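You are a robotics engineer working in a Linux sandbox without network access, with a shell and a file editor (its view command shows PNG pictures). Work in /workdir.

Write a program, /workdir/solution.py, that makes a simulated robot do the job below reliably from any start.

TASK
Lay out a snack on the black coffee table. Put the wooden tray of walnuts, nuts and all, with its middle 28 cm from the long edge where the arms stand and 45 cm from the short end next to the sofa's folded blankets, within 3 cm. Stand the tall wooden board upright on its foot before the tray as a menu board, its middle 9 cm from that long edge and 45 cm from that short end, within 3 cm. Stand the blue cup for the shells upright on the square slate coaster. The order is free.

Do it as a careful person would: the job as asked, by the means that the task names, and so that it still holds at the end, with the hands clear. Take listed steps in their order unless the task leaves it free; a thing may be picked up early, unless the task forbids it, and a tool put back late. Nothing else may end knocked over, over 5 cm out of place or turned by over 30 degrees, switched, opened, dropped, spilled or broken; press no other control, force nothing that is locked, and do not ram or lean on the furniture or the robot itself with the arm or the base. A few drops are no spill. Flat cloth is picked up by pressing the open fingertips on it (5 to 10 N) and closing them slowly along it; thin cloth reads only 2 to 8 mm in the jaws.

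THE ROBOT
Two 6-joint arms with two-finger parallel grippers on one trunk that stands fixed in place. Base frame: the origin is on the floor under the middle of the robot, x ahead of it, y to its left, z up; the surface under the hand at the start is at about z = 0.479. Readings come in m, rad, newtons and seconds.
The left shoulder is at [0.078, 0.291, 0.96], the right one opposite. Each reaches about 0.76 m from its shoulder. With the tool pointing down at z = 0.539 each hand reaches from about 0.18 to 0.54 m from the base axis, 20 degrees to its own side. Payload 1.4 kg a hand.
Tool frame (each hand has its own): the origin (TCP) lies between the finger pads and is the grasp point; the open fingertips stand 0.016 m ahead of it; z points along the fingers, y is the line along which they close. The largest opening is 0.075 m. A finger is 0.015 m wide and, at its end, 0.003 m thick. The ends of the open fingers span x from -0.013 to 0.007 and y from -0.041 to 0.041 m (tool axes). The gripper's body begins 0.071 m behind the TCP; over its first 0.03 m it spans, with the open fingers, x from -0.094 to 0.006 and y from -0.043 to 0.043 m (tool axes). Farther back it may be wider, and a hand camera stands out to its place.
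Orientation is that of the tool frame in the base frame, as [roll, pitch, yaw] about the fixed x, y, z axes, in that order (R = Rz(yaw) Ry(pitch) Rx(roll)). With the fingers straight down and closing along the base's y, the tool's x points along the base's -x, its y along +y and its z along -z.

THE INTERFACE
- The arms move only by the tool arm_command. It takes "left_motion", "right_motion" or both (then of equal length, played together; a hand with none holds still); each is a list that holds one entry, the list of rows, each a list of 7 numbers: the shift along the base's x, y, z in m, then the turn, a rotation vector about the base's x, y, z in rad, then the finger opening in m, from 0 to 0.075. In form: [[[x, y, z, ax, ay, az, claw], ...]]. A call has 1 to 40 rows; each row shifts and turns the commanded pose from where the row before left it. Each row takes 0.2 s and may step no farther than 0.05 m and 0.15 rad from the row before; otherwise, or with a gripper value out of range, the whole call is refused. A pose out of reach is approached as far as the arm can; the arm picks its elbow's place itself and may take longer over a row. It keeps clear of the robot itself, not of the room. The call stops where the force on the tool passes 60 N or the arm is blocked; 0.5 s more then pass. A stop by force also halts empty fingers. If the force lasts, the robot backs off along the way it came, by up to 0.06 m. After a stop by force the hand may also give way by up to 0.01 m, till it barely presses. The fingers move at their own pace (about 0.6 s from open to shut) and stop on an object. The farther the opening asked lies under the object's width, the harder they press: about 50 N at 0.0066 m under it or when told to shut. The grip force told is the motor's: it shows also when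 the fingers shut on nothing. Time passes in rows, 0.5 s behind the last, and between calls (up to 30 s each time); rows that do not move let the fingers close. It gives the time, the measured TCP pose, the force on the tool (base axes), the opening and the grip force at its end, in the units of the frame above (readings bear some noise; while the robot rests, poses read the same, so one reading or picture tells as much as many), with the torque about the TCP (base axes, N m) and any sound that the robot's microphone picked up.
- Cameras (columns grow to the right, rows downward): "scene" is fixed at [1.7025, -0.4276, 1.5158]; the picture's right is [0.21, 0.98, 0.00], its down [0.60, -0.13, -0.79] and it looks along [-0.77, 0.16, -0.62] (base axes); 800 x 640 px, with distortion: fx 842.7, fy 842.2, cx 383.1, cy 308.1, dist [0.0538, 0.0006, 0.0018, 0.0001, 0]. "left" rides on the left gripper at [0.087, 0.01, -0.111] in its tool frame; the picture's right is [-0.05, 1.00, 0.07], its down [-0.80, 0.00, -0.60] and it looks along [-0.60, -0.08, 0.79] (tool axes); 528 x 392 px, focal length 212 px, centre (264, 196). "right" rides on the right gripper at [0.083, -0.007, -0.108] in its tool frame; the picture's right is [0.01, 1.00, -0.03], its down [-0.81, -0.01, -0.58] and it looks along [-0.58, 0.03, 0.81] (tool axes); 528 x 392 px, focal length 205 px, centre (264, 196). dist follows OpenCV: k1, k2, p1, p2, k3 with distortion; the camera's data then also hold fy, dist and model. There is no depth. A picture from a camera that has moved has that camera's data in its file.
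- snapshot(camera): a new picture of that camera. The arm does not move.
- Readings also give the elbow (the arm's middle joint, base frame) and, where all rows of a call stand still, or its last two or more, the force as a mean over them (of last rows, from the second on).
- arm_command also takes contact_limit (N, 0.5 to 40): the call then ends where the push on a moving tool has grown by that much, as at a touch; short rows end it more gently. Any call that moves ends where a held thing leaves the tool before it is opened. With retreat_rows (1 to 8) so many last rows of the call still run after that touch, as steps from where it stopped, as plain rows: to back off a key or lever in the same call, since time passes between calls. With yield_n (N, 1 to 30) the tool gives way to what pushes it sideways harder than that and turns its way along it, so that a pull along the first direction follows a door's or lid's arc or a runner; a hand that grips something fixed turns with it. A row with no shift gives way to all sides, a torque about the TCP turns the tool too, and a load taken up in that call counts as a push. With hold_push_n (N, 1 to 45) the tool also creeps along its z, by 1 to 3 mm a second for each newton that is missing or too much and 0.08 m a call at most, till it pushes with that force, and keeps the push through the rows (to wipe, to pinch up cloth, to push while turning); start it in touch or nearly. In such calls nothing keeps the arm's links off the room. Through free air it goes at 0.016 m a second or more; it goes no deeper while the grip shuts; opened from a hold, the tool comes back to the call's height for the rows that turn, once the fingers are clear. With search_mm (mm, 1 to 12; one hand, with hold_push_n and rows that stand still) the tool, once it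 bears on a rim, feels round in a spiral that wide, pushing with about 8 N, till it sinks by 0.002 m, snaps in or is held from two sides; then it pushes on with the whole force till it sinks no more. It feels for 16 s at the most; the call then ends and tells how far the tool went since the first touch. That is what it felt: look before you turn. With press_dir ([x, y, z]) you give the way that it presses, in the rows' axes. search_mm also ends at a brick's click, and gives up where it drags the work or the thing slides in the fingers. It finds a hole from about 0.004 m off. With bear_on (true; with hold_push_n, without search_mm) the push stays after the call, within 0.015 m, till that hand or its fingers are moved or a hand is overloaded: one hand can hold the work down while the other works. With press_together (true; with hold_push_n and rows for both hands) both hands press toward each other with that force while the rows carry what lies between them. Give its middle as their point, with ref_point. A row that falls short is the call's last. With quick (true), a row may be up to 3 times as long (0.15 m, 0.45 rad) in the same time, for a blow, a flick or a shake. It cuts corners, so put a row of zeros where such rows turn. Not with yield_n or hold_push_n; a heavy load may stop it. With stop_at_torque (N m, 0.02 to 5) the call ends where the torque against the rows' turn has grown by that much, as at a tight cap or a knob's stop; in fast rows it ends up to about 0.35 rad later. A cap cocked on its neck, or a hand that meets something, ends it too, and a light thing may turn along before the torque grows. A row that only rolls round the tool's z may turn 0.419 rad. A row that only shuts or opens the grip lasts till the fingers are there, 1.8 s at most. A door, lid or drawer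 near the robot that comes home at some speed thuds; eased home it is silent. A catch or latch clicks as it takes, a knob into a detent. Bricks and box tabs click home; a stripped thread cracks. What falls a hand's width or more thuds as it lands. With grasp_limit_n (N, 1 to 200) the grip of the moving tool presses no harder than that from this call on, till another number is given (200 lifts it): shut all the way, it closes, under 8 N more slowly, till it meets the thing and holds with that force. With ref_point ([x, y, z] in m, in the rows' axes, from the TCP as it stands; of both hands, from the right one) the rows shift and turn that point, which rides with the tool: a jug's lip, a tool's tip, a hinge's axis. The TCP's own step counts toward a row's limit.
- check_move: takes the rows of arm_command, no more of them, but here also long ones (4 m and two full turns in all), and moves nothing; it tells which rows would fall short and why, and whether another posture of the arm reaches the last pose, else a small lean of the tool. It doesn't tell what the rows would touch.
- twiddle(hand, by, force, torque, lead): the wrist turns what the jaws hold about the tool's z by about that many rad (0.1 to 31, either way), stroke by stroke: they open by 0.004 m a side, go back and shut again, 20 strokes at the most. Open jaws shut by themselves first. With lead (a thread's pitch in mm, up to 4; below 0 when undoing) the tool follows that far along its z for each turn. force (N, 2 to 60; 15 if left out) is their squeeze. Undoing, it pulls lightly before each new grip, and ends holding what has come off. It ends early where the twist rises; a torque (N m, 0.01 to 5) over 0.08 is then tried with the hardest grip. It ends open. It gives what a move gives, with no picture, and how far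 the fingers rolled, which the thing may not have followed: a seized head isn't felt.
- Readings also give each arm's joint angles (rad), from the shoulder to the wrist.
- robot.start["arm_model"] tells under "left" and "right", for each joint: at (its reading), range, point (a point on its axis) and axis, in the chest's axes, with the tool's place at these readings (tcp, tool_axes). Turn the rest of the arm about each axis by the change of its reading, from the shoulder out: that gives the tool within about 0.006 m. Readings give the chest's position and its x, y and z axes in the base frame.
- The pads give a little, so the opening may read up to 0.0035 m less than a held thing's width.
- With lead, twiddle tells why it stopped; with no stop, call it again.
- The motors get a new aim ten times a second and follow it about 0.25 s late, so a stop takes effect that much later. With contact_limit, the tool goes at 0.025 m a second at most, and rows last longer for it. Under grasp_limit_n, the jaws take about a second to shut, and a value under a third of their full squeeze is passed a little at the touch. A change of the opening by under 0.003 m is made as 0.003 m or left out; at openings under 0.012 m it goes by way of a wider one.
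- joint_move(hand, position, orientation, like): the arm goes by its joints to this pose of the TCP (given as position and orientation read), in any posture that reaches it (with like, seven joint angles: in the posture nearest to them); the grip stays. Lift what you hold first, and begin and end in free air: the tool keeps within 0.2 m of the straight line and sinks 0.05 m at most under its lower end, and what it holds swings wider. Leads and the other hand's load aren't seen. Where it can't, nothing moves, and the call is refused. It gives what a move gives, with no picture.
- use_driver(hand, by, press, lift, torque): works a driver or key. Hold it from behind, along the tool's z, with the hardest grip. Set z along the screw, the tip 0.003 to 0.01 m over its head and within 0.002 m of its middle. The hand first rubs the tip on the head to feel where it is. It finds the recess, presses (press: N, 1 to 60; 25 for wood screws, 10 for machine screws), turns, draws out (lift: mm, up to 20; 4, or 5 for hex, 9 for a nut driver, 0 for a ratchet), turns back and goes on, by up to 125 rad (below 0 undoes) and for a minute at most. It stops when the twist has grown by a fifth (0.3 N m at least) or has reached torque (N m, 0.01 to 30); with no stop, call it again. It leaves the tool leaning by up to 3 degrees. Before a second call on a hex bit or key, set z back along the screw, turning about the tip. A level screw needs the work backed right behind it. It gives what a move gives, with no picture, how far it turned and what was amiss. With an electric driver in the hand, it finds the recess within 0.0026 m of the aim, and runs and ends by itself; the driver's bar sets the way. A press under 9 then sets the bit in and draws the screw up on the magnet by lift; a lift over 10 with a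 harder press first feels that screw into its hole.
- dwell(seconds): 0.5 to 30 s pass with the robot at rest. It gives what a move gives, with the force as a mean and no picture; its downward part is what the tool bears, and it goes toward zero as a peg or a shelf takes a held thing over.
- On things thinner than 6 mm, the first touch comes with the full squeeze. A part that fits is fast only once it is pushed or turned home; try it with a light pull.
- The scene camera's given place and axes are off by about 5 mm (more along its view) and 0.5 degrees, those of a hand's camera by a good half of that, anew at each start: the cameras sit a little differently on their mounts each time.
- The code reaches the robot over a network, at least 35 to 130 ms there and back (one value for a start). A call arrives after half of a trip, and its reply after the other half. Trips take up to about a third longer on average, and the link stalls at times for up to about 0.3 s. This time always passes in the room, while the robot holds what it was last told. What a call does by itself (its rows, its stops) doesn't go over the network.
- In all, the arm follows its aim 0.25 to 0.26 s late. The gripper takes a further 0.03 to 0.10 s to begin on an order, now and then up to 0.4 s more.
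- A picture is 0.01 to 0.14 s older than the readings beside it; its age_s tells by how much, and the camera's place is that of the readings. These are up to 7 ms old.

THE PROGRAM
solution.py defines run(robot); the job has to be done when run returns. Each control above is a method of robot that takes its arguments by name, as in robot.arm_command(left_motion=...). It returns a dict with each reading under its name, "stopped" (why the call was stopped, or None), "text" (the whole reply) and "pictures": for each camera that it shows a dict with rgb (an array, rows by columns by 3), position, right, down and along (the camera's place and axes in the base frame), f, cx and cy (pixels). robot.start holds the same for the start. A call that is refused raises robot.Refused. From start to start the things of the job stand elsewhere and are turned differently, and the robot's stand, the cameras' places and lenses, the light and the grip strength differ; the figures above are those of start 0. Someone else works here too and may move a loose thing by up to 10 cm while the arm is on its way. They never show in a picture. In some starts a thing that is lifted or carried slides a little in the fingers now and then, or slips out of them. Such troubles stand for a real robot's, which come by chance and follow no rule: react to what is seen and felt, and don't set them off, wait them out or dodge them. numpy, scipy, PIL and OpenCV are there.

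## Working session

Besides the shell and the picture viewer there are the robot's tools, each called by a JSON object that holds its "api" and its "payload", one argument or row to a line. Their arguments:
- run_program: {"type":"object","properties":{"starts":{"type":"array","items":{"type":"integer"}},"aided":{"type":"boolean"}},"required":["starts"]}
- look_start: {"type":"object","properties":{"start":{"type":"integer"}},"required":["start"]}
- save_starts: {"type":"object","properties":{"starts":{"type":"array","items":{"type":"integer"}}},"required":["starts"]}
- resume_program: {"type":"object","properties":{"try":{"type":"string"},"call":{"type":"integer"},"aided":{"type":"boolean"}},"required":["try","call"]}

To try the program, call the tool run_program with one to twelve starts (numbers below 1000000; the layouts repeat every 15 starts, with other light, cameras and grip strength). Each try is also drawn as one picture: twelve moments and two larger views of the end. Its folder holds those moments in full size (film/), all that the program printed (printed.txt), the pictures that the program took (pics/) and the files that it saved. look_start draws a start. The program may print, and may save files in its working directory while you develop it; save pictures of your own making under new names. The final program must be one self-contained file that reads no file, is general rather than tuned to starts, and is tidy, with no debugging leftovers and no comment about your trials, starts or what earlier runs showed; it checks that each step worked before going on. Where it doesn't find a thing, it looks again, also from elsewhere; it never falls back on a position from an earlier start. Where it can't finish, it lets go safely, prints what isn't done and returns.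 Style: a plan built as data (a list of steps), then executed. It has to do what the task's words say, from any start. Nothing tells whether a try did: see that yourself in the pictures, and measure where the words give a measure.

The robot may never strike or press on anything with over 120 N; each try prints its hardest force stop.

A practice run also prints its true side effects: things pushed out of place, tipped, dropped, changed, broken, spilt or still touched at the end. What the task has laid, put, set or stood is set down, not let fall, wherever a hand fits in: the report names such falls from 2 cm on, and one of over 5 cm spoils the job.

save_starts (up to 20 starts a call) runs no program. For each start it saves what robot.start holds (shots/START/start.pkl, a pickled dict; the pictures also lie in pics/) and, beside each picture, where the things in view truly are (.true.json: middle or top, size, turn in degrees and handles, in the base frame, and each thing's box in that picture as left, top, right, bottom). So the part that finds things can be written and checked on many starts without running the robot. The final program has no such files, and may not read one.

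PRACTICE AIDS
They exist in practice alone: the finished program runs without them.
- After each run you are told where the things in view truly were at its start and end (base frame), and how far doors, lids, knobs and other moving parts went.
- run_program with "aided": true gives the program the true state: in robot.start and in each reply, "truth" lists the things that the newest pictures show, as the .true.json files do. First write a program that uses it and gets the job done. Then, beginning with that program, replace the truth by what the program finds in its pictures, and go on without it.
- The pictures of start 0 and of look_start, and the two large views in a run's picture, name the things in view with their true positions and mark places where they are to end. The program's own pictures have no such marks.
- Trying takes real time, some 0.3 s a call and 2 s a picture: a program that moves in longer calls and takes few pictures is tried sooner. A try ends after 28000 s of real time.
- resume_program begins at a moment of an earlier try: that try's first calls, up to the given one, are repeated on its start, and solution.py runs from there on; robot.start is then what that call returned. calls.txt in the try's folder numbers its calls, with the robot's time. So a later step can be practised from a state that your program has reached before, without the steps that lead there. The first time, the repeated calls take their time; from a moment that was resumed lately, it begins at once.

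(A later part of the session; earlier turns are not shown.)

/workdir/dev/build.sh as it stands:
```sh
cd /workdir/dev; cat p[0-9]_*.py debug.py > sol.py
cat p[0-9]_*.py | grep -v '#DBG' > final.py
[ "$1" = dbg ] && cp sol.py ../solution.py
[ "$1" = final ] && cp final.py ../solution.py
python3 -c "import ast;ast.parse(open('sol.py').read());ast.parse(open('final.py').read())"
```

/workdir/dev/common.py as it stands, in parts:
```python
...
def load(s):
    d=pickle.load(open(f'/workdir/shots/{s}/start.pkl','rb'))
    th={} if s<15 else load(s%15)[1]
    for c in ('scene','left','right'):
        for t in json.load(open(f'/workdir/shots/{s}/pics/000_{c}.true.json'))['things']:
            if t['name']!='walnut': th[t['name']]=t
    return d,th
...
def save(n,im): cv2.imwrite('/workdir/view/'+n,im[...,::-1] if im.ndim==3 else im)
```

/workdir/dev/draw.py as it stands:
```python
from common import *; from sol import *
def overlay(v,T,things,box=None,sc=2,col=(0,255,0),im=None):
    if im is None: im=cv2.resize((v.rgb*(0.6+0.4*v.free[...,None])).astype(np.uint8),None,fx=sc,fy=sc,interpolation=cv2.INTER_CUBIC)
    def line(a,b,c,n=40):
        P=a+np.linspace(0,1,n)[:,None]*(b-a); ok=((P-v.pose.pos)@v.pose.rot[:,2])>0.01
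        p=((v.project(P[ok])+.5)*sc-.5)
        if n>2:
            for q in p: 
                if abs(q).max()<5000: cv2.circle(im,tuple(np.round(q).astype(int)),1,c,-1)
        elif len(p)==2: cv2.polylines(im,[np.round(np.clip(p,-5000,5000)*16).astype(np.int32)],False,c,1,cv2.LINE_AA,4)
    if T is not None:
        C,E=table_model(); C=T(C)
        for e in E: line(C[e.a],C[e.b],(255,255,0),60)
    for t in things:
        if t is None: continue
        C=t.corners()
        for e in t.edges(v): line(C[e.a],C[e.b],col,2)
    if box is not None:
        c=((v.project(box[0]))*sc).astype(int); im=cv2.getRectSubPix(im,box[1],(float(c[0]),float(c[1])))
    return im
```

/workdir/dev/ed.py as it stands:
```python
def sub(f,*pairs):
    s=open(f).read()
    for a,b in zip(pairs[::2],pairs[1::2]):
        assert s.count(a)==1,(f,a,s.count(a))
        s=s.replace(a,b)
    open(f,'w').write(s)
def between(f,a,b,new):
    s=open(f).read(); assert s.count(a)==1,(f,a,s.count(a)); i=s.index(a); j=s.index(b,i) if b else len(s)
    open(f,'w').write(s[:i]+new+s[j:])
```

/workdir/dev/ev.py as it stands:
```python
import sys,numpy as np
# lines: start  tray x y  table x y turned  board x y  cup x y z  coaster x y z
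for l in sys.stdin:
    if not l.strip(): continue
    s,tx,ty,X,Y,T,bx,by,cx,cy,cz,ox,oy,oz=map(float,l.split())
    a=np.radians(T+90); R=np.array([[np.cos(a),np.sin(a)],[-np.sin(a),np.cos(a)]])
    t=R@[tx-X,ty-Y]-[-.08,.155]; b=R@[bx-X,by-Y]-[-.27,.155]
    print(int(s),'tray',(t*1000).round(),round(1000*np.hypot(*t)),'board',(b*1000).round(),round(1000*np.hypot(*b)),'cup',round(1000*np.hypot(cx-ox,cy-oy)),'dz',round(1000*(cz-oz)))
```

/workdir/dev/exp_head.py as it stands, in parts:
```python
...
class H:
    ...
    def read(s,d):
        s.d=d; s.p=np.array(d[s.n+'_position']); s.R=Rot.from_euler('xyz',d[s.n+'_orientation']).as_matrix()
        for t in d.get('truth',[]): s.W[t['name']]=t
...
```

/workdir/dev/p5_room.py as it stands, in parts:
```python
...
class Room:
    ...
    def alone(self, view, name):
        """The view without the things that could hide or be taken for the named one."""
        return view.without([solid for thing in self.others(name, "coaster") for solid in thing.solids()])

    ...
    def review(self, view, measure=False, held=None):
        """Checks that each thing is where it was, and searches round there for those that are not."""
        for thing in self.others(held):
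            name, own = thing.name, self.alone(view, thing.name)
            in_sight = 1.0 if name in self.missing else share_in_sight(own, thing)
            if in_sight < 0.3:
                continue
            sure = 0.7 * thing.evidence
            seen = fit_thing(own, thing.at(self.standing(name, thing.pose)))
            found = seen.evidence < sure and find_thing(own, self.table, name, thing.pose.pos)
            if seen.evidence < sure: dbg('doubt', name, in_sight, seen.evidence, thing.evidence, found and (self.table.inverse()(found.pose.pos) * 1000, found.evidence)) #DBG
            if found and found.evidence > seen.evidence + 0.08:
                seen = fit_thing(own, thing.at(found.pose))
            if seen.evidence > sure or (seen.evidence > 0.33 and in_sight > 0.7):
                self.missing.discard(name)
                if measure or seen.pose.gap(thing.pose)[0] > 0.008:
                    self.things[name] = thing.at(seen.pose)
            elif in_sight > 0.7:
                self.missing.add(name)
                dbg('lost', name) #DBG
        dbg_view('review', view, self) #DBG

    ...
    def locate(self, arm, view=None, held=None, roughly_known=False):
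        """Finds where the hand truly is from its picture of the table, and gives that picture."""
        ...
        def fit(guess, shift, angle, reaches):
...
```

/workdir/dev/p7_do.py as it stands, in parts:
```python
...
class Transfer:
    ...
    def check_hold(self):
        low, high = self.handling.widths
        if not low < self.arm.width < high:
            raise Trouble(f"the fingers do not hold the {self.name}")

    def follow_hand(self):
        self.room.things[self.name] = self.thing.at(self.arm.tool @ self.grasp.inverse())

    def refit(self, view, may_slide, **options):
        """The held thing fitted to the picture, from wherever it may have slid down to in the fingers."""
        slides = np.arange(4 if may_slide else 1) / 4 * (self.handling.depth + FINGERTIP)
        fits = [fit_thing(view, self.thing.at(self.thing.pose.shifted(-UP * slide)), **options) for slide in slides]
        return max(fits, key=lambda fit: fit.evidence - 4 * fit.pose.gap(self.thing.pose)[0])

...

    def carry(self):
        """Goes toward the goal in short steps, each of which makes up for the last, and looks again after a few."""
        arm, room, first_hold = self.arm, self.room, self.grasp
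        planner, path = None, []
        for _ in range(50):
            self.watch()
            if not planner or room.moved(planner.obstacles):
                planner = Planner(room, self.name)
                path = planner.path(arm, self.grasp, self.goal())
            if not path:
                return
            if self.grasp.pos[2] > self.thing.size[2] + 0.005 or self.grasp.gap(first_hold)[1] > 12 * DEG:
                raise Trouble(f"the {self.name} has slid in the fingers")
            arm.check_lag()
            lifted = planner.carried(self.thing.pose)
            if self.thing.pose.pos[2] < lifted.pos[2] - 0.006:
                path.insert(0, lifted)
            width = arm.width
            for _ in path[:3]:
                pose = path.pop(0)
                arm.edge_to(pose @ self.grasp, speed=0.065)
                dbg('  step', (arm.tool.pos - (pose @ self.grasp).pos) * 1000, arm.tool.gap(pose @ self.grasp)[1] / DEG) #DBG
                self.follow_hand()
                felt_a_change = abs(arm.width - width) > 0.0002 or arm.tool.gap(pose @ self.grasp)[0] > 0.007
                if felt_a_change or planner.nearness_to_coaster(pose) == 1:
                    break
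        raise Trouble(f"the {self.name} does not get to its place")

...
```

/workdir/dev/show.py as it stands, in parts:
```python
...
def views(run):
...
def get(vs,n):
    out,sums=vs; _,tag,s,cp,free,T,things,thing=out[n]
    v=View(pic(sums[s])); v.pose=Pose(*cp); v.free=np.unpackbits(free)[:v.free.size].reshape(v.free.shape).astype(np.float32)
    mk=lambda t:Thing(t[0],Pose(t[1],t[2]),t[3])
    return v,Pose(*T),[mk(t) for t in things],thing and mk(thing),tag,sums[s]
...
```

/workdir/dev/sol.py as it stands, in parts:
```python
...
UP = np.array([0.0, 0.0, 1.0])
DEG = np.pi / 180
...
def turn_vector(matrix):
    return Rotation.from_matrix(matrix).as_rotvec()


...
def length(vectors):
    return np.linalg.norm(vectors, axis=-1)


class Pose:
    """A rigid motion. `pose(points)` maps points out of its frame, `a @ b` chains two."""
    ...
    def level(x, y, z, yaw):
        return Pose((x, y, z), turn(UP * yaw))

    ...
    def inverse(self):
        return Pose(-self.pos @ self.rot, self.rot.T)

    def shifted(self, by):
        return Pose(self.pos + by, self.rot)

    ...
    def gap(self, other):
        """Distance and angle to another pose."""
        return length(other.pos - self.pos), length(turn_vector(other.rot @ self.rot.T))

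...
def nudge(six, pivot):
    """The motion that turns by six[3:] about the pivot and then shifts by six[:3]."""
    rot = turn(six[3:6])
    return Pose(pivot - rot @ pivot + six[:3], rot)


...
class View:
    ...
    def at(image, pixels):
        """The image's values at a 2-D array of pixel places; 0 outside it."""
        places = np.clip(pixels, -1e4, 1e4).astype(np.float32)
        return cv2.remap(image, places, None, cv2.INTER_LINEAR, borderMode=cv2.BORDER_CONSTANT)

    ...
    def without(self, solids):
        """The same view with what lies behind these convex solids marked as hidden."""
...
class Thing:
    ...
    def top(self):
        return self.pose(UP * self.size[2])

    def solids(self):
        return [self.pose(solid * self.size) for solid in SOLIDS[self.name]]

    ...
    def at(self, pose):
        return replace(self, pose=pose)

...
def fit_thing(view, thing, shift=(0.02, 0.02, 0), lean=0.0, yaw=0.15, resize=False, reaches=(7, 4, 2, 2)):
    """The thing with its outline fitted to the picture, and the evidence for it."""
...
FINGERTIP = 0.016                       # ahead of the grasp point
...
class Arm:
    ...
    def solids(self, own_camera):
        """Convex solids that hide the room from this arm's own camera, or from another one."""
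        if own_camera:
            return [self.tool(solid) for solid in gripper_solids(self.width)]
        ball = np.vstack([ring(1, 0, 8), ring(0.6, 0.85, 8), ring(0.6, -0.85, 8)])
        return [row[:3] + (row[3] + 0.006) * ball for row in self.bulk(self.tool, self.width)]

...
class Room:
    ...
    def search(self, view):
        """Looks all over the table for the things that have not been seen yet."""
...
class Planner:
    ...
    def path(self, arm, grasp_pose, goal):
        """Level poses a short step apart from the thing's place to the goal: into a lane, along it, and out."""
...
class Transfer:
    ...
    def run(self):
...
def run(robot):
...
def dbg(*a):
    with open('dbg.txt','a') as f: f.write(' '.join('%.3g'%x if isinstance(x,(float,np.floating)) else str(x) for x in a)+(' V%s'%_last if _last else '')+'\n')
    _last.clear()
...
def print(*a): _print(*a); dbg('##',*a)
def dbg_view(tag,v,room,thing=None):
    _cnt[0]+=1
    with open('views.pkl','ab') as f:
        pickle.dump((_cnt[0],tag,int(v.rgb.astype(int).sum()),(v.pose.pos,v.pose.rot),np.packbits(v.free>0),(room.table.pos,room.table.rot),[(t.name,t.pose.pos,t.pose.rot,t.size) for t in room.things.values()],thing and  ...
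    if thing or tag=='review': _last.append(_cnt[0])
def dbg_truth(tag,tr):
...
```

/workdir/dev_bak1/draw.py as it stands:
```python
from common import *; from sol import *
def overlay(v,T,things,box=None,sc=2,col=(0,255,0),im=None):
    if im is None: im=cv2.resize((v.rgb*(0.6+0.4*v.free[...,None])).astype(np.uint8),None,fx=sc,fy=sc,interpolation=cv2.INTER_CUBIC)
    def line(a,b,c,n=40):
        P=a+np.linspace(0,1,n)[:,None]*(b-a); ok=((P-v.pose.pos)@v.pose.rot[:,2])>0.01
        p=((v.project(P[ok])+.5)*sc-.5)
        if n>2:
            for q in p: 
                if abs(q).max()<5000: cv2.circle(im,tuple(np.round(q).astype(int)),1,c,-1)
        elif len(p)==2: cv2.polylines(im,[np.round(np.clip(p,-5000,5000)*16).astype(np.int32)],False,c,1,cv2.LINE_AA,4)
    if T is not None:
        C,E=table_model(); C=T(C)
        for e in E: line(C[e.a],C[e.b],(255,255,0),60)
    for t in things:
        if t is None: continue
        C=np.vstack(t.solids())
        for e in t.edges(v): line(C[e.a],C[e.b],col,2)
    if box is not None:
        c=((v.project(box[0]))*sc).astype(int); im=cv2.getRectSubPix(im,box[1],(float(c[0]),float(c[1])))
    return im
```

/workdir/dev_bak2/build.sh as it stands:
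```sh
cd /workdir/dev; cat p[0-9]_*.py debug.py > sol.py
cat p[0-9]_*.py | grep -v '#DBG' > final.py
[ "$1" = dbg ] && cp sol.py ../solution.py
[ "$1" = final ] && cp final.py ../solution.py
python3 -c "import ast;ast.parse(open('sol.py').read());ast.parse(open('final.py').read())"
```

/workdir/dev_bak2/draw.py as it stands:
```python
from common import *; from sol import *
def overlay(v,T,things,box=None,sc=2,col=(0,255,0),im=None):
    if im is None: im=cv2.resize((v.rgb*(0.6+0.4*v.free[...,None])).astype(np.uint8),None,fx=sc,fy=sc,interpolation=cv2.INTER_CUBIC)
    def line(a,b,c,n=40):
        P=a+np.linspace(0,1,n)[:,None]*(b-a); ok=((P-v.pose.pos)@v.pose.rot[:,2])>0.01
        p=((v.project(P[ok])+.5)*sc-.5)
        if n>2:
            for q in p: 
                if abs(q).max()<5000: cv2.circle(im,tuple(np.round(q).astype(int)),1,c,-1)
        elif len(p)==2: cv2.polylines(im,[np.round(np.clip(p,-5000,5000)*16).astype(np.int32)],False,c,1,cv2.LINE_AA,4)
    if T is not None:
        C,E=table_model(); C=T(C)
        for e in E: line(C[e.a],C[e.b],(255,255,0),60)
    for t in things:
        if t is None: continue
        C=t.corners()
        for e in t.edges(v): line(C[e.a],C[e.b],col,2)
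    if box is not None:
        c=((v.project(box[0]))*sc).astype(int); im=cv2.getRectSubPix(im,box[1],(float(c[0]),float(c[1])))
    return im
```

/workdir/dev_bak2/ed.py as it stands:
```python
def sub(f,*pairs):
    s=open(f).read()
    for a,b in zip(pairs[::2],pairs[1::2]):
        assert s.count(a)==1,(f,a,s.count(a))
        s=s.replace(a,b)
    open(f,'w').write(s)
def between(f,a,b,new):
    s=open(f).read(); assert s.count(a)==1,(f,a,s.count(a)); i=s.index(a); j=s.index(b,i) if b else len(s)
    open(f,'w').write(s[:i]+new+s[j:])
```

View /workdir/view/show.png

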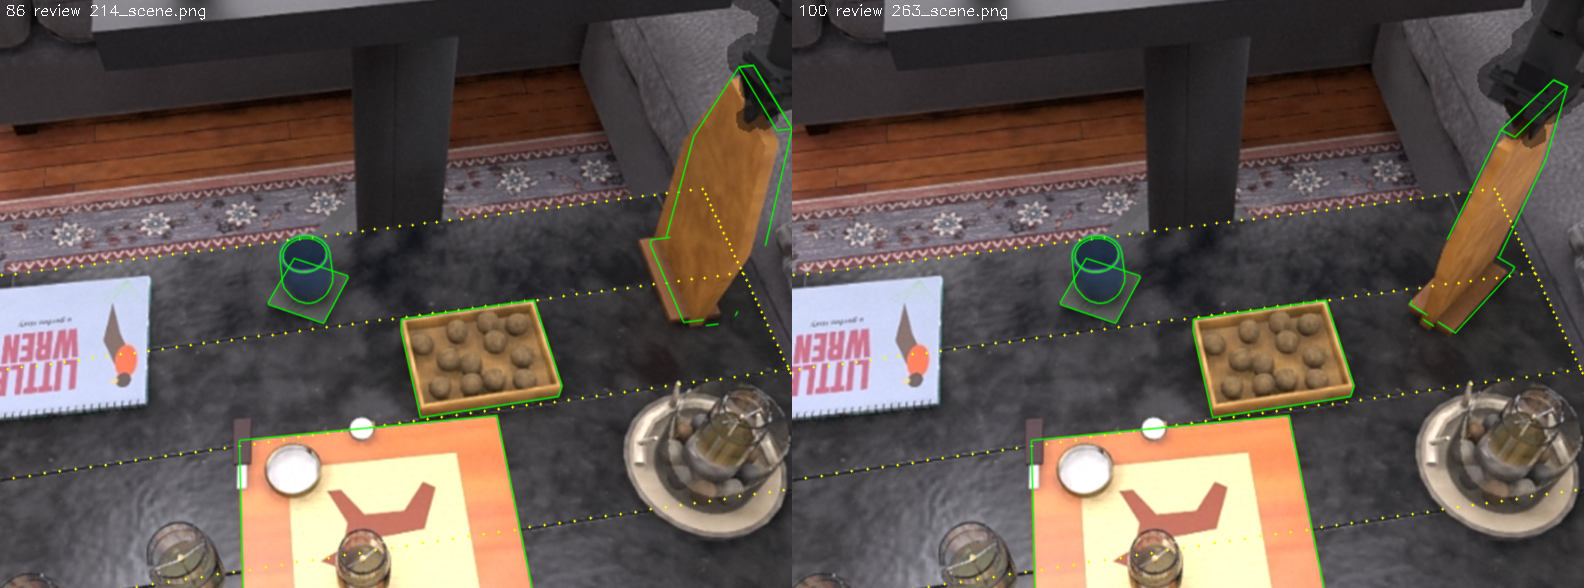

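```bash
cd /workdir/dev && cat t_z.py; echo ------; cat t_sc.py; echo -----; cat t_cup.py | head -40
```

```text
import re,glob,sys,numpy as np
def vec(s): return np.array([float(x) for x in s.split()])
for f in sorted(sum([glob.glob(f'/workdir/runs/{a}*/dbg.txt') for a in sys.argv[1:]],[])):
    loc=None; name=None; row=[]
    for l in open(f):
        if l.startswith('  loc'): loc=vec(re.search(r'\[(.*?)\]',l)[1])
        if l.startswith(' plan'):
            if row: print(f.split('/')[3][-8:],name,' '.join(row))
            name=' '.join(l.split()[1:3]); row=[]
        m=re.search(r'\* (\w+) .*est \[(.*?)\].*TRUE \[(.*?)\].*low (\S+)',l)
        if m and m[1] in('shut','watch'):
            e=vec(m[2]); t=vec(m[3])
            if m[1]=='shut': z0=loc[2]; off=(15 if 'tray' in name else e[2])-t[2]+ (float(m[4]) if 'tray' in name else 0)
            else: row.append('%+.0f/%+.0f'%(loc[2]-z0, loc[2]-z0-(e[2]-t[2]-off)))
    if row: print(f.split('/')[3][-8:],name,' '.join(row))
------
from show import *
import re,sol
P=sol._print
def vec(s): return np.array([float(x) for x in s.split()])
for run in sorted(sum([glob.glob(f'/workdir/runs/{a}*') for a in sys.argv[1:]],[])):
    vs=views(os.path.basename(run)); L=open(run+'/dbg.txt').read(); last=None; out=''
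    for n,r in vs[0].items():
        if r[1]!='held': continue
        m=re.search(r'V\[%d\]\n(?:  base.*\n)?  \* watch .*TRUE \[(.*?)\]'%n,L)
        if not m: continue
        t=r[-1]; t=Thing(t[0],Pose(t[1],t[2]),t[3]); v,T,things,_,tag,p=get(vs,n-2); assert tag=='review'
        v=v.without([s for o in things if o.name not in(t.name,'coaster') for s in o.solids()])
        f=fit_thing(v,t,shift=(.01,.01,0),yaw=0,reaches=(9,5,2,2)); c=lambda q:1000*T.inverse()(q.pose(UP*q.size[2]/2))
        tr=vec(m[1])
        if t.name!=last: out+='\n'+run[-7:]+' '+t.name
        last=t.name
        out+=' | %d,%d>%d,%d z%d e%d s%d'%(*(c(t)-tr)[:2].round(),*(c(f)-tr).round(),100*f.evidence,100*share_in_sight(v,t))
    P(out[1:])
-----
import glob,pickle,sys,re
from sol import *
import sol
P=sol._print
M=np.column_stack([[0.01,1,-0.03],[-0.81,-0.01,-0.58],[-0.58,0.03,0.81]])
for run in sorted(sum([glob.glob(f'/workdir/runs/{a}*') for a in sys.argv[1:]],[])):
    f=open(run+'/views.pkl','rb'); prev=None; out=''
    L=open(run+'/dbg.txt').read()
    while True:
        try: n,tag,s,cp,free,T,things,thing=pickle.load(f)
        except EOFError: break
        if not thing or thing[0]!='cup': continue
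        if tag=='held':
            a=Thing('cup',Pose(*thing[1:3]),thing[3]); b=[Thing('cup',Pose(*t[1:3]),t[3]) for t in things if t[0]=='cup'][0]
            R=cp[1]@M.T; side=np.sign(((b.top-cp[0])@R)[1])
            w=re.search(r'V\[%d\]\n(?:  base.*\n)?  \* watch t \S+ w (\S+)'%n,L)
            if prev=='sight': out+='\n  '+run[-12:]+' side %d shift %s rot %s'%(side,(a.top-b.top)@R*1000*(1,side,1),turn_vector(a.pose.rot@b.pose.rot.T)@R/DEG*(side,1,side))+' w '+(w[1] if w else '?')
            elif length(a.top-b.top)>.002: out+=' then %s w %s'%((a.top-b.top)@R*1000,w and w[1])
        prev=tag
    P(out[1:])
```

```bash
cd /workdir/dev && cat > t_board.py <<'E'
from show import *
import re,sol
from multiprocessing import Pool
P=sol._print
def vec(s): return np.array([float(x) for x in s.split()])
def job(run):
    out=[]
    try: vs=views(os.path.basename(run)+'/' if 0 else os.path.basename(run))
    except Exception as e: return out
    L=open(run+'/dbg.txt').read()
    hs=[vec(m[1])[2] for m in re.finditer(r'\* shut .*TRUE \[(.*?)\]',L)]; half=max(hs,default=0)
    for m in re.finditer(r'V\[(\d+)\]\n  scene .*\n  \* watch .*TRUE \[(.*?)\]',L):
        tr=vec(m[2]); n=int(m[1])
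        if tr[2]<120: continue
        v,T,things,_,tag,p=get(vs,n); assert tag=='review'
        t=[o for o in things if o.name=='board'][0]
        v=v.without([s for o in things if o.name not in(t.name,'coaster') for s in o.solids()])
        rec={'run':run[-11:],'n':n,'true':tr[2]-half,'prior':1000*(t.pose.pos[2]-T.pos[2])}
        def res(f): return (f.evidence,1000*(f.pose.pos[2]-T.pos[2]),1000*f.pose.gap(t.pose)[0],*(1000*T.inverse()(f.pose(UP*f.size[2]/2))-tr)[:2])
        for lean in (0,0.02):
            o=dict(shift=(.005,)*3,yaw=0,lean=lean,reaches=(10,5,2,2))
            rec[lean]=[res(fit_thing(v,t.at(t.pose.shifted(-UP*s)),**o)) for s in (0,.01,.02,.03)]
            rec['st',lean]=res(fit_thing(v,t.at(Pose.level(*t.top[:2],T.pos[2],t.pose.yaw)),**o))
        out.append(rec)
    return out
if __name__=='__main__':
    runs=sorted(glob.glob('/workdir/runs/01[3-9]*'))
    with Pool(2) as p: R=sum(p.map(job,runs),[])
    pickle.dump(R,open('board.pkl','wb')); P(len(R))
E
time OMP_NUM_THREADS=1 python3 t_board.py && cat > t_board2.py <<'E'
import pickle,numpy as np
R=pickle.load(open('board.pkl','rb'))
for lean in (0,.02):
  for st in (0,1):
    for pen in (4,2,1,0):
        E=[];XY=[]
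        for r in R:
            c=r[lean]+([r['st',lean]] if st else [])
            b=max(c,key=lambda f:f[0]-pen*f[2]/1000); E.append(b[1]-r['true']); XY.append(np.hypot(*b[3:]))
        E=np.array(E); print(lean,st,pen,'z mean %.1f sd %.1f min %.0f max %.0f n>10: %d  xy %.1f max %.0f'%(E.mean(),E.std(),E.min(),E.max(),(abs(E)>10).sum(),np.mean(XY),max(XY)))
for r in R:
    if r['prior']-r['true']>9: print(r['run'],r['n'],'true %.0f prior %.0f'%(r['true'],r['prior']),*['%.2f/%.0f'%f[:2] for f in r[0]+[r['st',0]]],'|',*['%.2f/%.0f'%f[:2] for f in r[.02]+[r['st',.02]]])
E
python3 t_board2.py
```

```text
206
0 0 4 z mean 1.4 sd 4.0 min -6 max 28 n>10: 5  xy 5.2 max 13
0 0 2 z mean 1.1 sd 3.9 min -6 max 24 n>10: 5  xy 5.3 max 13
0 0 1 z mean 0.8 sd 4.0 min -6 max 24 n>10: 5  xy 5.4 max 13
0 0 0 z mean 0.2 sd 4.3 min -13 max 20 n>10: 7  xy 5.6 max 14
0 1 4 z mean 1.2 sd 3.6 min -13 max 24 n>10: 5  xy 5.2 max 13
0 1 2 z mean 0.8 sd 3.9 min -13 max 24 n>10: 6  xy 5.4 max 13
0 1 1 z mean 0.5 sd 3.9 min -13 max 24 n>10: 6  xy 5.5 max 13
0 1 0 z mean -0.4 sd 4.5 min -17 max 18 n>10: 11  xy 5.9 max 14
0.02 0 4 z mean 1.3 sd 3.5 min -7 max 27 n>10: 4  xy 5.0 max 11
0.02 0 2 z mean 1.0 sd 3.5 min -10 max 18 n>10: 3  xy 5.2 max 15
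0.02 0 1 z mean 0.7 sd 3.6 min -10 max 18 n>10: 2  xy 5.4 max 15
0.02 0 0 z mean -0.3 sd 4.4 min -13 max 18 n>10: 6  xy 5.8 max 17
0.02 1 4 z mean 1.3 sd 3.5 min -7 max 27 n>10: 4  xy 5.0 max 11
0.02 1 2 z mean 1.0 sd 3.5 min -10 max 18 n>10: 3  xy 5.2 max 15
0.02 1 1 z mean 0.6 sd 3.7 min -10 max 18 n>10: 3  xy 5.4 max 15
0.02 1 0 z mean -0.4 sd 4.5 min -15 max 18 n>10: 7  xy 5.9 max 17
016_start34 92 true 9 prior 19 0.59/16 0.61/10 0.62/4 0.52/-4 0.61/4 | 0.63/15 0.64/9 0.63/1 0.59/-5 0.62/2
016_start36 86 true 0 prior 30 0.36/23 0.38/16 0.37/8 0.36/3 0.57/3 | 0.45/26 0.47/18 0.53/8 0.56/3 0.58/2
016_start36 88 true 4 prior 19 0.42/22 0.41/11 0.37/0 0.34/-9 0.36/2 | 0.57/22 0.55/14 0.43/5 0.34/-9 0.50/7
016_start36 90 true 3 prior 20 0.51/21 0.50/15 0.40/2 0.37/-9 0.15/0 | 0.52/21 0.51/12 0.51/5 0.44/-4 0.50/5
016_start36 92 true 2 prior 19 0.57/13 0.59/7 0.60/1 0.58/-5 0.30/2 | 0.56/15 0.60/7 0.60/0 0.58/-7 0.59/1
016_start36 100 true 0 prior 29 0.39/28 0.41/20 0.40/12 0.33/2 0.60/2 | 0.57/27 0.58/18 0.59/9 0.61/2 0.61/2
016_start36 102 true 2 prior 28 0.42/26 0.42/19 0.41/13 0.37/3 0.41/-1 | 0.46/26 0.48/17 0.53/8 0.52/2 0.53/2
016_start36 104 true 4 prior 28 0.39/26 0.41/18 0.45/9 0.48/4 0.17/2 | 0.43/25 0.52/14 0.54/9 0.55/3 0.50/2
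real	1m4.020s
user	1m41.223s
sys	0m2.925s
```

```bash
cd /workdir && python3 dev/show.py 016_start36 87 101 113 125 2>&1 | tail -3
```

```text
(no output)
```

View /workdir/view/show.png

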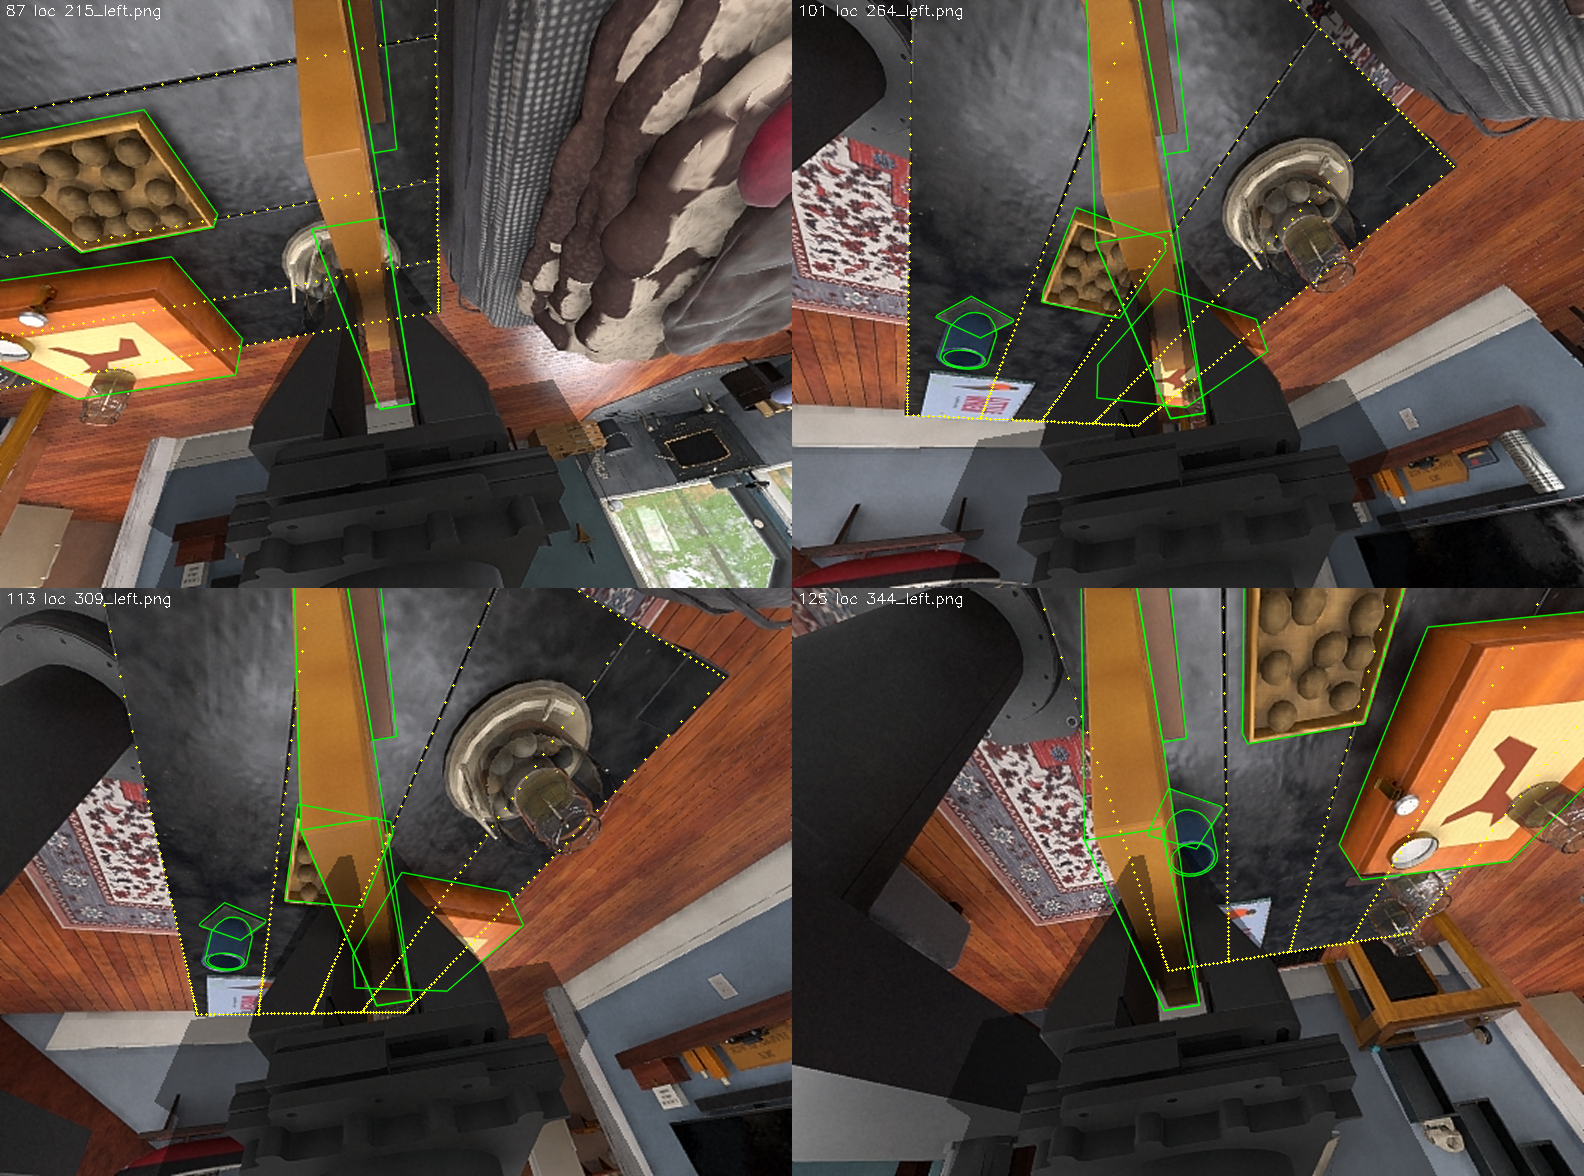

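```bash
cd /workdir/dev && cat > t_board3.py <<'E'
from show import *
import re,sol
from multiprocessing import Pool
P=sol._print
def vec(s): return np.array([float(x) for x in s.split()])
OPT={'a':dict(shift=(.003,)*3,lean=.06,yaw=.05,reaches=(20,10,5,3,2)),
     'b':dict(shift=(.003,)*3,lean=.02,yaw=.05,reaches=(20,10,5,3,2)),
     'c':dict(shift=(.001,.001,.003),lean=.005,yaw=.02,reaches=(12,6,3,2))}
def cases(run):
    vs=views(os.path.basename(run))
    L=open(run+'/dbg.txt').read()
    half=max([vec(m[1])[2] for m in re.finditer(r'\* shut .*TRUE \[(.*?)\]',L)],default=0)
    old=new=None
    for l in L.split('\n'):
        if l.startswith('  loc'):
            m=re.findall(r'\[(.*?)\]',l); old=new; new=np.r_[vec(m[0])/1000,vec(m[1])*DEG]; d=None if old is None else new-old
            n=int(m[3].split(',')[-1]) if len(m)>3 else None
        if l.startswith('  scene'): new=new.copy(); new[:2]+=vec(re.search(r'\[(.*?)\]',l)[1])[:2]/1000
        m=re.search(r'\* watch .*TRUE \[(.*?)\]',l)
        if m and vec(m[1])[2]>120:
            tr=vec(m[1]); v,T,things,_,tag,p=get(vs,n+1); assert tag=='loc'
            t=[o for o in things if o.name=='board'][0]; t=t.at(nudge(d,t.top-UP*.024)@t.pose)
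            yield n,v,T,t,tr,half,vs
def job(run):
    out=[]
    for n,v,T,t,tr,half,vs in cases(run):
        rec={'run':run[-11:],'n':n,'true':tr[2]-half,'prior':1000*(t.pose.pos[2]-T.pos[2])}
        def res(f): return (f.evidence,1000*(f.pose.pos[2]-T.pos[2]),1000*f.pose.gap(t.pose)[0],*(1000*T.inverse()(f.pose(UP*f.size[2]/2))-tr)[:2],f.pose.gap(t.pose)[1]/DEG,1000*length(f.top-t.top))
        for k,o in OPT.items():
            rec[k]=[res(fit_thing(v,t.at(t.pose.shifted(-UP*s)),**o)) for s in (0,.01,.02,.03)]
        out.append(rec)
    return out
if __name__=='__main__':
    runs=sorted(glob.glob('/workdir/runs/01[3-6]*'))
    with Pool(2) as p: R=sum(p.map(job,runs),[])
    pickle.dump(R,open('board3.pkl','wb')); P(len(R))
E
time OMP_NUM_THREADS=1 python3 t_board3.py && cat > t_board4.py <<'E'
import pickle,numpy as np
R=pickle.load(open('board3.pkl','rb'))
for k in 'abc':
    for pen in (4,2,0):
        E=[];XY=[];A=[];V=[]
        for r in R:
            b=max(r[k],key=lambda f:f[0]-pen*f[6]/1000); E.append(b[1]-r['true']); XY.append(np.hypot(*b[3:5])); A.append(b[5]); V.append(b[0])
        E=np.array(E); print(k,pen,'z mean %.1f sd %.1f min %.0f max %.0f n>10: %d  xy %.1f max %.0f ang %.1f max %.1f ev %.2f min %.2f'%(E.mean(),E.std(),E.min(),E.max(),(abs(E)>10).sum(),np.mean(XY),max(XY),np.mean(A),max(A),np.mean(V),min(V)))
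for r in R:
    b=max(r['b'],key=lambda f:f[0]-4*f[6]/1000)
    if r['prior']-r['true']>9 or abs(b[1]-r['true'])>8: print(r['run'],r['n'],'true %.0f prior %.0f'%(r['true'],r['prior']),*[' '.join('%.2f/%.0f'%f[:2] for f in r[k])+' |' for k in 'bc'])
E
python3 t_board4.py
```

```text
206
a 4 z mean 1.6 sd 4.1 min -10 max 27 n>10: 5  xy 6.5 max 20 ang 1.1 max 5.5 ev 0.48 min 0.28
a 2 z mean 1.0 sd 2.9 min -10 max 9 n>10: 1  xy 6.5 max 20 ang 1.1 max 5.5 ev 0.48 min 0.28
a 0 z mean 0.7 sd 3.1 min -12 max 9 n>10: 2  xy 6.6 max 20 ang 1.2 max 5.5 ev 0.48 min 0.29
b 4 z mean 1.5 sd 3.6 min -10 max 29 n>10: 2  xy 5.2 max 15 ang 0.5 max 2.0 ev 0.48 min 0.24
b 2 z mean 1.4 sd 3.5 min -10 max 29 n>10: 1  xy 5.2 max 15 ang 0.5 max 2.0 ev 0.48 min 0.24
b 0 z mean 0.5 sd 4.3 min -29 max 9 n>10: 3  xy 5.2 max 15 ang 0.6 max 2.1 ev 0.48 min 0.25
c 4 z mean 1.4 sd 2.4 min -5 max 8 n>10: 0  xy 5.3 max 13 ang 0.3 max 1.1 ev 0.47 min 0.27
c 2 z mean 1.2 sd 2.5 min -5 max 8 n>10: 0  xy 5.3 max 13 ang 0.3 max 1.1 ev 0.47 min 0.27
c 0 z mean 1.1 sd 2.5 min -5 max 8 n>10: 0  xy 5.3 max 13 ang 0.3 max 1.1 ev 0.47 min 0.27
014_start20 68 true 21 prior 18 0.34/19 0.39/11 0.37/6 0.25/-11 | 0.35/18 0.32/16 0.19/-1 0.22/-11 |
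014_start20 70 true 22 prior 18 0.36/18 0.41/12 0.34/4 0.26/-11 | 0.36/19 0.34/16 0.25/-1 0.23/-11 |
016_start34 92 true 9 prior 19 0.47/15 0.49/14 0.34/3 0.27/-7 | 0.47/15 0.48/14 0.34/4 0.24/-7 |
016_start36 86 true 0 prior 30 0.31/26 0.36/24 0.48/5 0.46/-1 | 0.27/26 0.27/23 0.40/5 0.42/-4 |
016_start36 88 true 4 prior 19 0.31/17 0.43/6 0.40/-1 0.38/-10 | 0.34/10 0.38/7 0.38/-2 0.38/-9 |
016_start36 90 true 3 prior 20 0.31/20 0.44/8 0.38/-1 0.38/-9 | 0.34/15 0.39/10 0.39/-1 0.38/-7 |
016_start36 92 true 2 prior 19 0.32/17 0.33/11 0.38/-2 0.38/-10 | 0.35/17 0.42/10 0.35/-1 0.35/-7 |
016_start36 100 true 0 prior 29 0.36/29 0.32/12 0.38/6 0.38/3 | 0.19/27 0.21/24 0.29/7 0.32/2 |
016_start36 102 true 2 prior 28 0.33/30 0.41/11 0.36/7 0.35/3 | 0.16/27 0.28/11 0.30/9 0.32/2 |
016_start36 104 true 4 prior 28 0.27/28 0.33/13 0.33/10 0.30/2 | 0.20/29 0.29/12 0.30/9 0.27/-0 |
016_start42 121 true 17 prior 17 0.12/19 0.33/8 0.26/-0 0.28/-11 | 0.51/20 0.29/11 0.29/0 0.25/-11 |
real	0m44.997s
user	1m24.923s
sys	0m0.925s
```

```bash
cd /workdir/dev && python3 - <<'E'
import re
s=open('t_board3.py').read()
i=s.index('OPT=');j=s.index('def cases')
s=s[:i]+'''OPT={'a':dict(shift=(0,0,.003),lean=0,yaw=.05,reaches=(20,10,5,3,2)),
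     'b':dict(shift=(0,0,.003),lean=0,yaw=.02,reaches=(12,6,3,2)),
     'c':dict(shift=(.003,.003,.003),lean=0,yaw=.05,reaches=(20,10,5,3,2))}
'''+s[j:]
open('t_board3.py','w').write(s)
E
OMP_NUM_THREADS=1 python3 t_board3.py && python3 t_board4.py
```

```text
206
a 4 z mean 1.6 sd 2.5 min -5 max 10 n>10: 1  xy 5.3 max 14 ang 0.4 max 2.2 ev 0.44 min 0.23
a 2 z mean 1.6 sd 2.6 min -5 max 10 n>10: 1  xy 5.3 max 14 ang 0.4 max 2.2 ev 0.44 min 0.23
a 0 z mean 1.5 sd 2.6 min -7 max 10 n>10: 1  xy 5.3 max 14 ang 0.4 max 2.2 ev 0.44 min 0.23
b 4 z mean 1.5 sd 2.6 min -8 max 18 n>10: 1  xy 5.3 max 14 ang 0.3 max 1.7 ev 0.44 min 0.22
b 2 z mean 1.4 sd 2.5 min -8 max 9 n>10: 0  xy 5.3 max 14 ang 0.4 max 2.1 ev 0.44 min 0.22
b 0 z mean 1.3 sd 2.6 min -8 max 9 n>10: 0  xy 5.3 max 14 ang 0.4 max 2.1 ev 0.44 min 0.22
c 4 z mean 1.1 sd 4.4 min -30 max 27 n>10: 4  xy 5.0 max 14 ang 0.4 max 2.7 ev 0.47 min 0.13
c 2 z mean 0.7 sd 5.0 min -30 max 27 n>10: 5  xy 5.1 max 14 ang 0.4 max 2.1 ev 0.47 min 0.22
c 0 z mean 0.3 sd 4.8 min -30 max 11 n>10: 4  xy 5.1 max 14 ang 0.4 max 2.1 ev 0.47 min 0.22
016_start34 92 true 9 prior 19 0.44/15 0.45/15 0.33/4 0.21/-6 | 0.48/15 0.49/14 0.33/3 0.24/-8 |
016_start36 86 true 0 prior 30 0.21/27 0.18/22 0.30/6 0.30/3 | 0.24/26 0.26/19 0.38/4 0.37/-2 |
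016_start36 88 true 4 prior 19 0.24/11 0.29/7 0.27/2 0.20/-9 | 0.22/19 0.35/6 0.38/-2 0.38/-10 |
016_start36 90 true 3 prior 20 0.29/15 0.34/9 0.39/1 0.38/-3 | 0.26/18 0.39/8 0.42/-1 0.37/-7 |
016_start36 92 true 2 prior 19 0.33/20 0.35/11 0.26/-3 0.28/-8 | 0.29/17 0.33/11 0.30/-0 0.29/-10 |
016_start36 100 true 0 prior 29 0.13/27 0.12/25 0.22/9 0.19/2 | 0.22/27 0.17/18 0.23/8 0.25/2 |
016_start36 102 true 2 prior 28 0.14/27 0.22/11 0.23/9 0.21/3 | 0.18/28 0.28/13 0.24/9 0.26/1 |
016_start36 104 true 4 prior 28 0.15/27 0.20/13 0.24/10 0.23/-0 | 0.17/30 0.29/14 0.24/10 0.26/1 |
```

```bash
cd /workdir/dev && cat > /tmp/e2.py <<'E'
from ed import *
between('p7_do.py','    def refit(self','    def carry(self','''    def refit(self, view):
        """The held thing fitted to the hand's picture, from wherever it may have slid down to in the fingers."""
        thing, wobble = self.thing, self.handling.wobble
        if wobble:
            freedom = dict(shift=(0.003, 0.003, 0.003), lean=wobble, yaw=0.05, reaches=(20, 10, 5, 3, 2))
        else:
            freedom = dict(shift=(0.001, 0.001, 0.003), lean=0.005, yaw=0.02, reaches=(12, 6, 3, 2))
        slides = np.arange(4) / 4 * (self.handling.depth + FINGERTIP)
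        fits = [fit_thing(view, thing.at(thing.pose.shifted(-UP * slide)), **freedom) for slide in slides]
        seen = max(fits, key=lambda fit: fit.evidence - 4 * length(fit.top - thing.top))
        return seen if wobble else seen.at(thing.pose.shifted(UP * (seen.top - thing.top)))

    def watch(self):
        """Measures where the hand is and how the thing sits in the fingers."""
        room, arm = self.room, self.arm
        self.check_hold()
        self.follow_hand()
        overview = room.overview()
        room.review(overview, held=self.name)
        view = room.locate(arm, held=self.name, roughly_known=True)
        self.follow_hand()
        seen = self.refit(view)
        dbg_view('held', view, room, seen); dbg('  held', (seen.pose.pos - self.thing.pose.pos) * 1000, turn_vector(seen.pose.rot @ self.thing.pose.rot.T) / DEG, seen.evidence) #DBG
        if seen.evidence > 0.22:
            self.grasp = seen.pose.inverse() @ arm.tool
            self.follow_hand()

        # The scene camera tells best where it is over the table.
        seen = fit_thing(room.alone(overview, self.name), self.thing, (0.005, 0.005, 0), yaw=0, reaches=(10, 5, 2, 2))
        dbg('  scene', (seen.pose.pos - self.thing.pose.pos) * 1000, seen.evidence) #DBG
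        if seen.evidence > 0.22:
            arm.error[:3] += seen.pose.pos - self.thing.pose.pos
            self.follow_hand()
        dbg_truth('watch', self) #DBG

''')
sub('p7_do.py','''            if self.grasp.pos[2] > self.thing.size[2] + 0.005 or self.grasp.gap(first_hold)[1] > 12 * DEG:
''','''            if self.grasp.pos[2] > shallowest or self.grasp.gap(first_hold)[1] > 12 * DEG:
''','''        planner, path = None, []
''','''        shallowest = min(first_hold.pos[2] + 0.013, self.thing.size[2] + 0.005)
        planner, path = None, []
''')
sub('p5_room.py','(seen.evidence > 0.33 and in_sight > 0.7)','(seen.evidence > 0.5 * thing.evidence and in_sight > 0.7)')
E
PYTHONPATH=. python3 /tmp/e2.py && sh build.sh dbg && grep -h "^found" ../runs/01[2-6]*/dbg.txt | awk '{print $2,$NF}' | sort | awk '{if(!($1 in m)||$2<m[$1])m[$1]=$2; if($2>M[$1])M[$1]=$2} END{for(k in m)print k,m[k],M[k]}'; grep -c "^lost" ../runs/01[3-6]*/dbg.txt | grep -v ":0"; grep -h "^doubt" ../runs/01[3-6]*/dbg.txt | awk '{print $2}' | sort | uniq -c
```

```text
coaster 0.421 0.75
board 0.522 0.68
box 0.311 0.659
cup 0.276 0.572
tray 0.508 0.746
../runs/016_start36/dbg.txt:3
      2 board
     26 coaster
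     41 cup
```

```bash
cd /workdir/dev && cat t_things.py | head -40; cat t_table.py | head -30
```

```text
from common import *; from sol import *; import time
np.set_printoptions(precision=1,suppress=True,linewidth=200)
TT=pickle.load(open('tables.pkl','rb'))
N={'tray':'nut tray','board':'bread board on its foot','cup':'stoneware cup','coaster':'slate coaster'}
def truth_thing(n,t):
    sz=t['size']; sz=np.array([sz[1],sz[0],sz[2]]) if n!='cup' else np.array([sz[0],sz[0],sz[2]])
    return Thing(n,Pose.level(*t['centre'][:2],t['foot_top_z'][0],(t['yaw']+90)*DEG),sz)
if __name__=='__main__':
  E={n:[] for n in N}
  for s,(T,L) in TT.items():
    d,th=load(s); o,R=tframe(th); v=View(d['pictures']['scene']).moved(L); TT0=Pose(o,R)@Pose((0,-0.003,0))
    bx=find_thing(v,T,'box'); v=v.without(bx.solids()); q=T.inverse()(bx.solids()[0])[:4]; k=q[:,0].argmin()
    if bx.evidence<.4: print(s,'box',(bx.size*1000).astype(int),'%.2f'%bx.evidence,(q[k,:2]*1000).astype(int),int(wrap(bx.pose.yaw-T.yaw,np.pi)/DEG),end='\n' if s%3==2 else ' | ')
    for n in N:
        t0=time.time(); t=find_thing(v,T,n); g=truth_thing(n,th[N[n]])
        if t is None: print(s,n,'none'); continue
        a=T.inverse()@t.pose; b=TT0.inverse()@g.pose
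        f=find_thing.dbg; c=[x[0] for x in f if x[1] is t][0]; oth=max([(x[0]+3*x[1].evidence) for x in f if length(x[1].pose.pos-t.pose.pos)>.015],default=0)
        e=np.r_[1000*(a.pos-b.pos)[:2],wrap(a.yaw-b.yaw,t.kind.period)/DEG if t.kind.period else 0,1000*(t.size-g.size),100*c,100*t.evidence,100*(c+3*t.evidence-oth),1000*(time.time()-t0)]
        E[n].append(e)
        if length(e[:2])>(6 if n=='tray' else 12) or abs(e[2])>3 or abs(e[5])>10 or e[8]<20: print(s,n,e)
  for n in N: e=np.array(E[n]); print(n,'med',np.median(e,0),'\n   sd',e.std(0),'\n   min',e.min(0))
from common import *; from sol import *; import time
np.set_printoptions(precision=0,suppress=True,linewidth=200)
out={}; import os
for s in (map(int,sys.argv[1:]) if len(sys.argv)>1 else sorted(map(int,os.listdir('../shots')))):
    d,th=load(s); o,R=tframe(th); t=time.time()
    v=View(d['pictures']['scene']); T,L=find_table(v); out[s]=(T,L.pose@v.pose.inverse())
    r=find_table.dbg; best=max(x[0] for x in r); other=max([x[0] for x in r if length(x[1].pos-T.pos)>.012],default=0)
    print(s,1000*(T.pos-o),'%.1f'%(T.yaw/DEG-th['coffee table top']['yaw']-90),'%.2f %.2f'%(best,other),end='\n' if s%3==2 else ' | ')
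print(time.time()-t)
if len(sys.argv)==1: pickle.dump(out,open('tables.pkl','wb'))
```

```bash
cd /workdir/dev; grep -n "def refit" -A14 p7_do.py | head -20; grep -H "^found cup" ../runs/01[2-6]*/dbg.txt | awk '$NF<0.4{print $1,$NF}'; time OMP_NUM_THREADS=1 python3 t_things.py 2>&1 | tail -50
```

```text
105:    def refit(self, view):
106-        """The held thing fitted to the hand's picture, from wherever it may have slid down to in the fingers."""
107-        thing, wobble = self.thing, self.handling.wobble
108-        if wobble:
109-            freedom = dict(shift=(0.003, 0.003, 0.003), lean=wobble, yaw=0.05, reaches=(20, 10, 5, 3, 2))
110-        else:
111-            freedom = dict(shift=(0.001, 0.001, 0.003), lean=0.005, yaw=0.02, reaches=(12, 6, 3, 2))
112-        slides = np.arange(4) / 4 * (self.handling.depth + FINGERTIP)
113-        fits = [fit_thing(view, thing.at(thing.pose.shifted(-UP * slide)), **freedom) for slide in slides]
114-        seen = max(fits, key=lambda fit: fit.evidence - 4 * length(fit.top - thing.top))
115-        return seen if wobble else seen.at(thing.pose.shifted(UP * (seen.top - thing.top)))
116-
117-    def watch(self):
118-        """Measures where the hand is and how the thing sits in the fingers."""
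119-        room, arm = self.room, self.arm
../runs/012_start3/dbg.txt:found 0.369
../runs/016_start40/dbg.txt:found 0.276
Traceback (most recent call last):
  File "/workdir/dev/t_things.py", line 13, in <module>
    if bx.evidence<.4: print(s,'box',(bx.size*1000).astype(int),'%.2f'%bx.evidence,(q[k,:2]*1000).astype(int),int(wrap(bx.pose.yaw-T.yaw,np.pi)/DEG),end='\n' if s%3==2 else ' | ')
                       ~~~~~^^^^^^^^^^^^^^^^^^^^^^^^^^^^^^^^^^^^^^^^^^^^^^^^^^^^^^^^^^^^^^^^^^^^^^^^^^^^^^^^^^^^^^^^^^^^^^^^^^^^^^^^^^^^^^^^^^^^^^^^^^^^^^^^^^^^^^^^^^^^^^^^^^^^^^^
TypeError: print() got an unexpected keyword argument 'end'
real	0m10.400s
user	0m9.343s
sys	0m0.266s
```

```bash
cd /workdir/dev && sed -i '1s/$/; from builtins import print/' t_things.py t_table.py && python3 show.py 016_start40 3 && cd .. && python3 - <<'E'
from PIL import Image
import glob
p=sorted(glob.glob('/workdir/runs/016_start40/pics/*scene.png'))
a=Image.open(p[1]); b=Image.open(p[-1])
im=Image.new('RGB',(1600,640)); im.paste(a,(0,0)); im.paste(b,(800,0)); im.save('/workdir/view/a.png')
E
```

```text
(no output)
```

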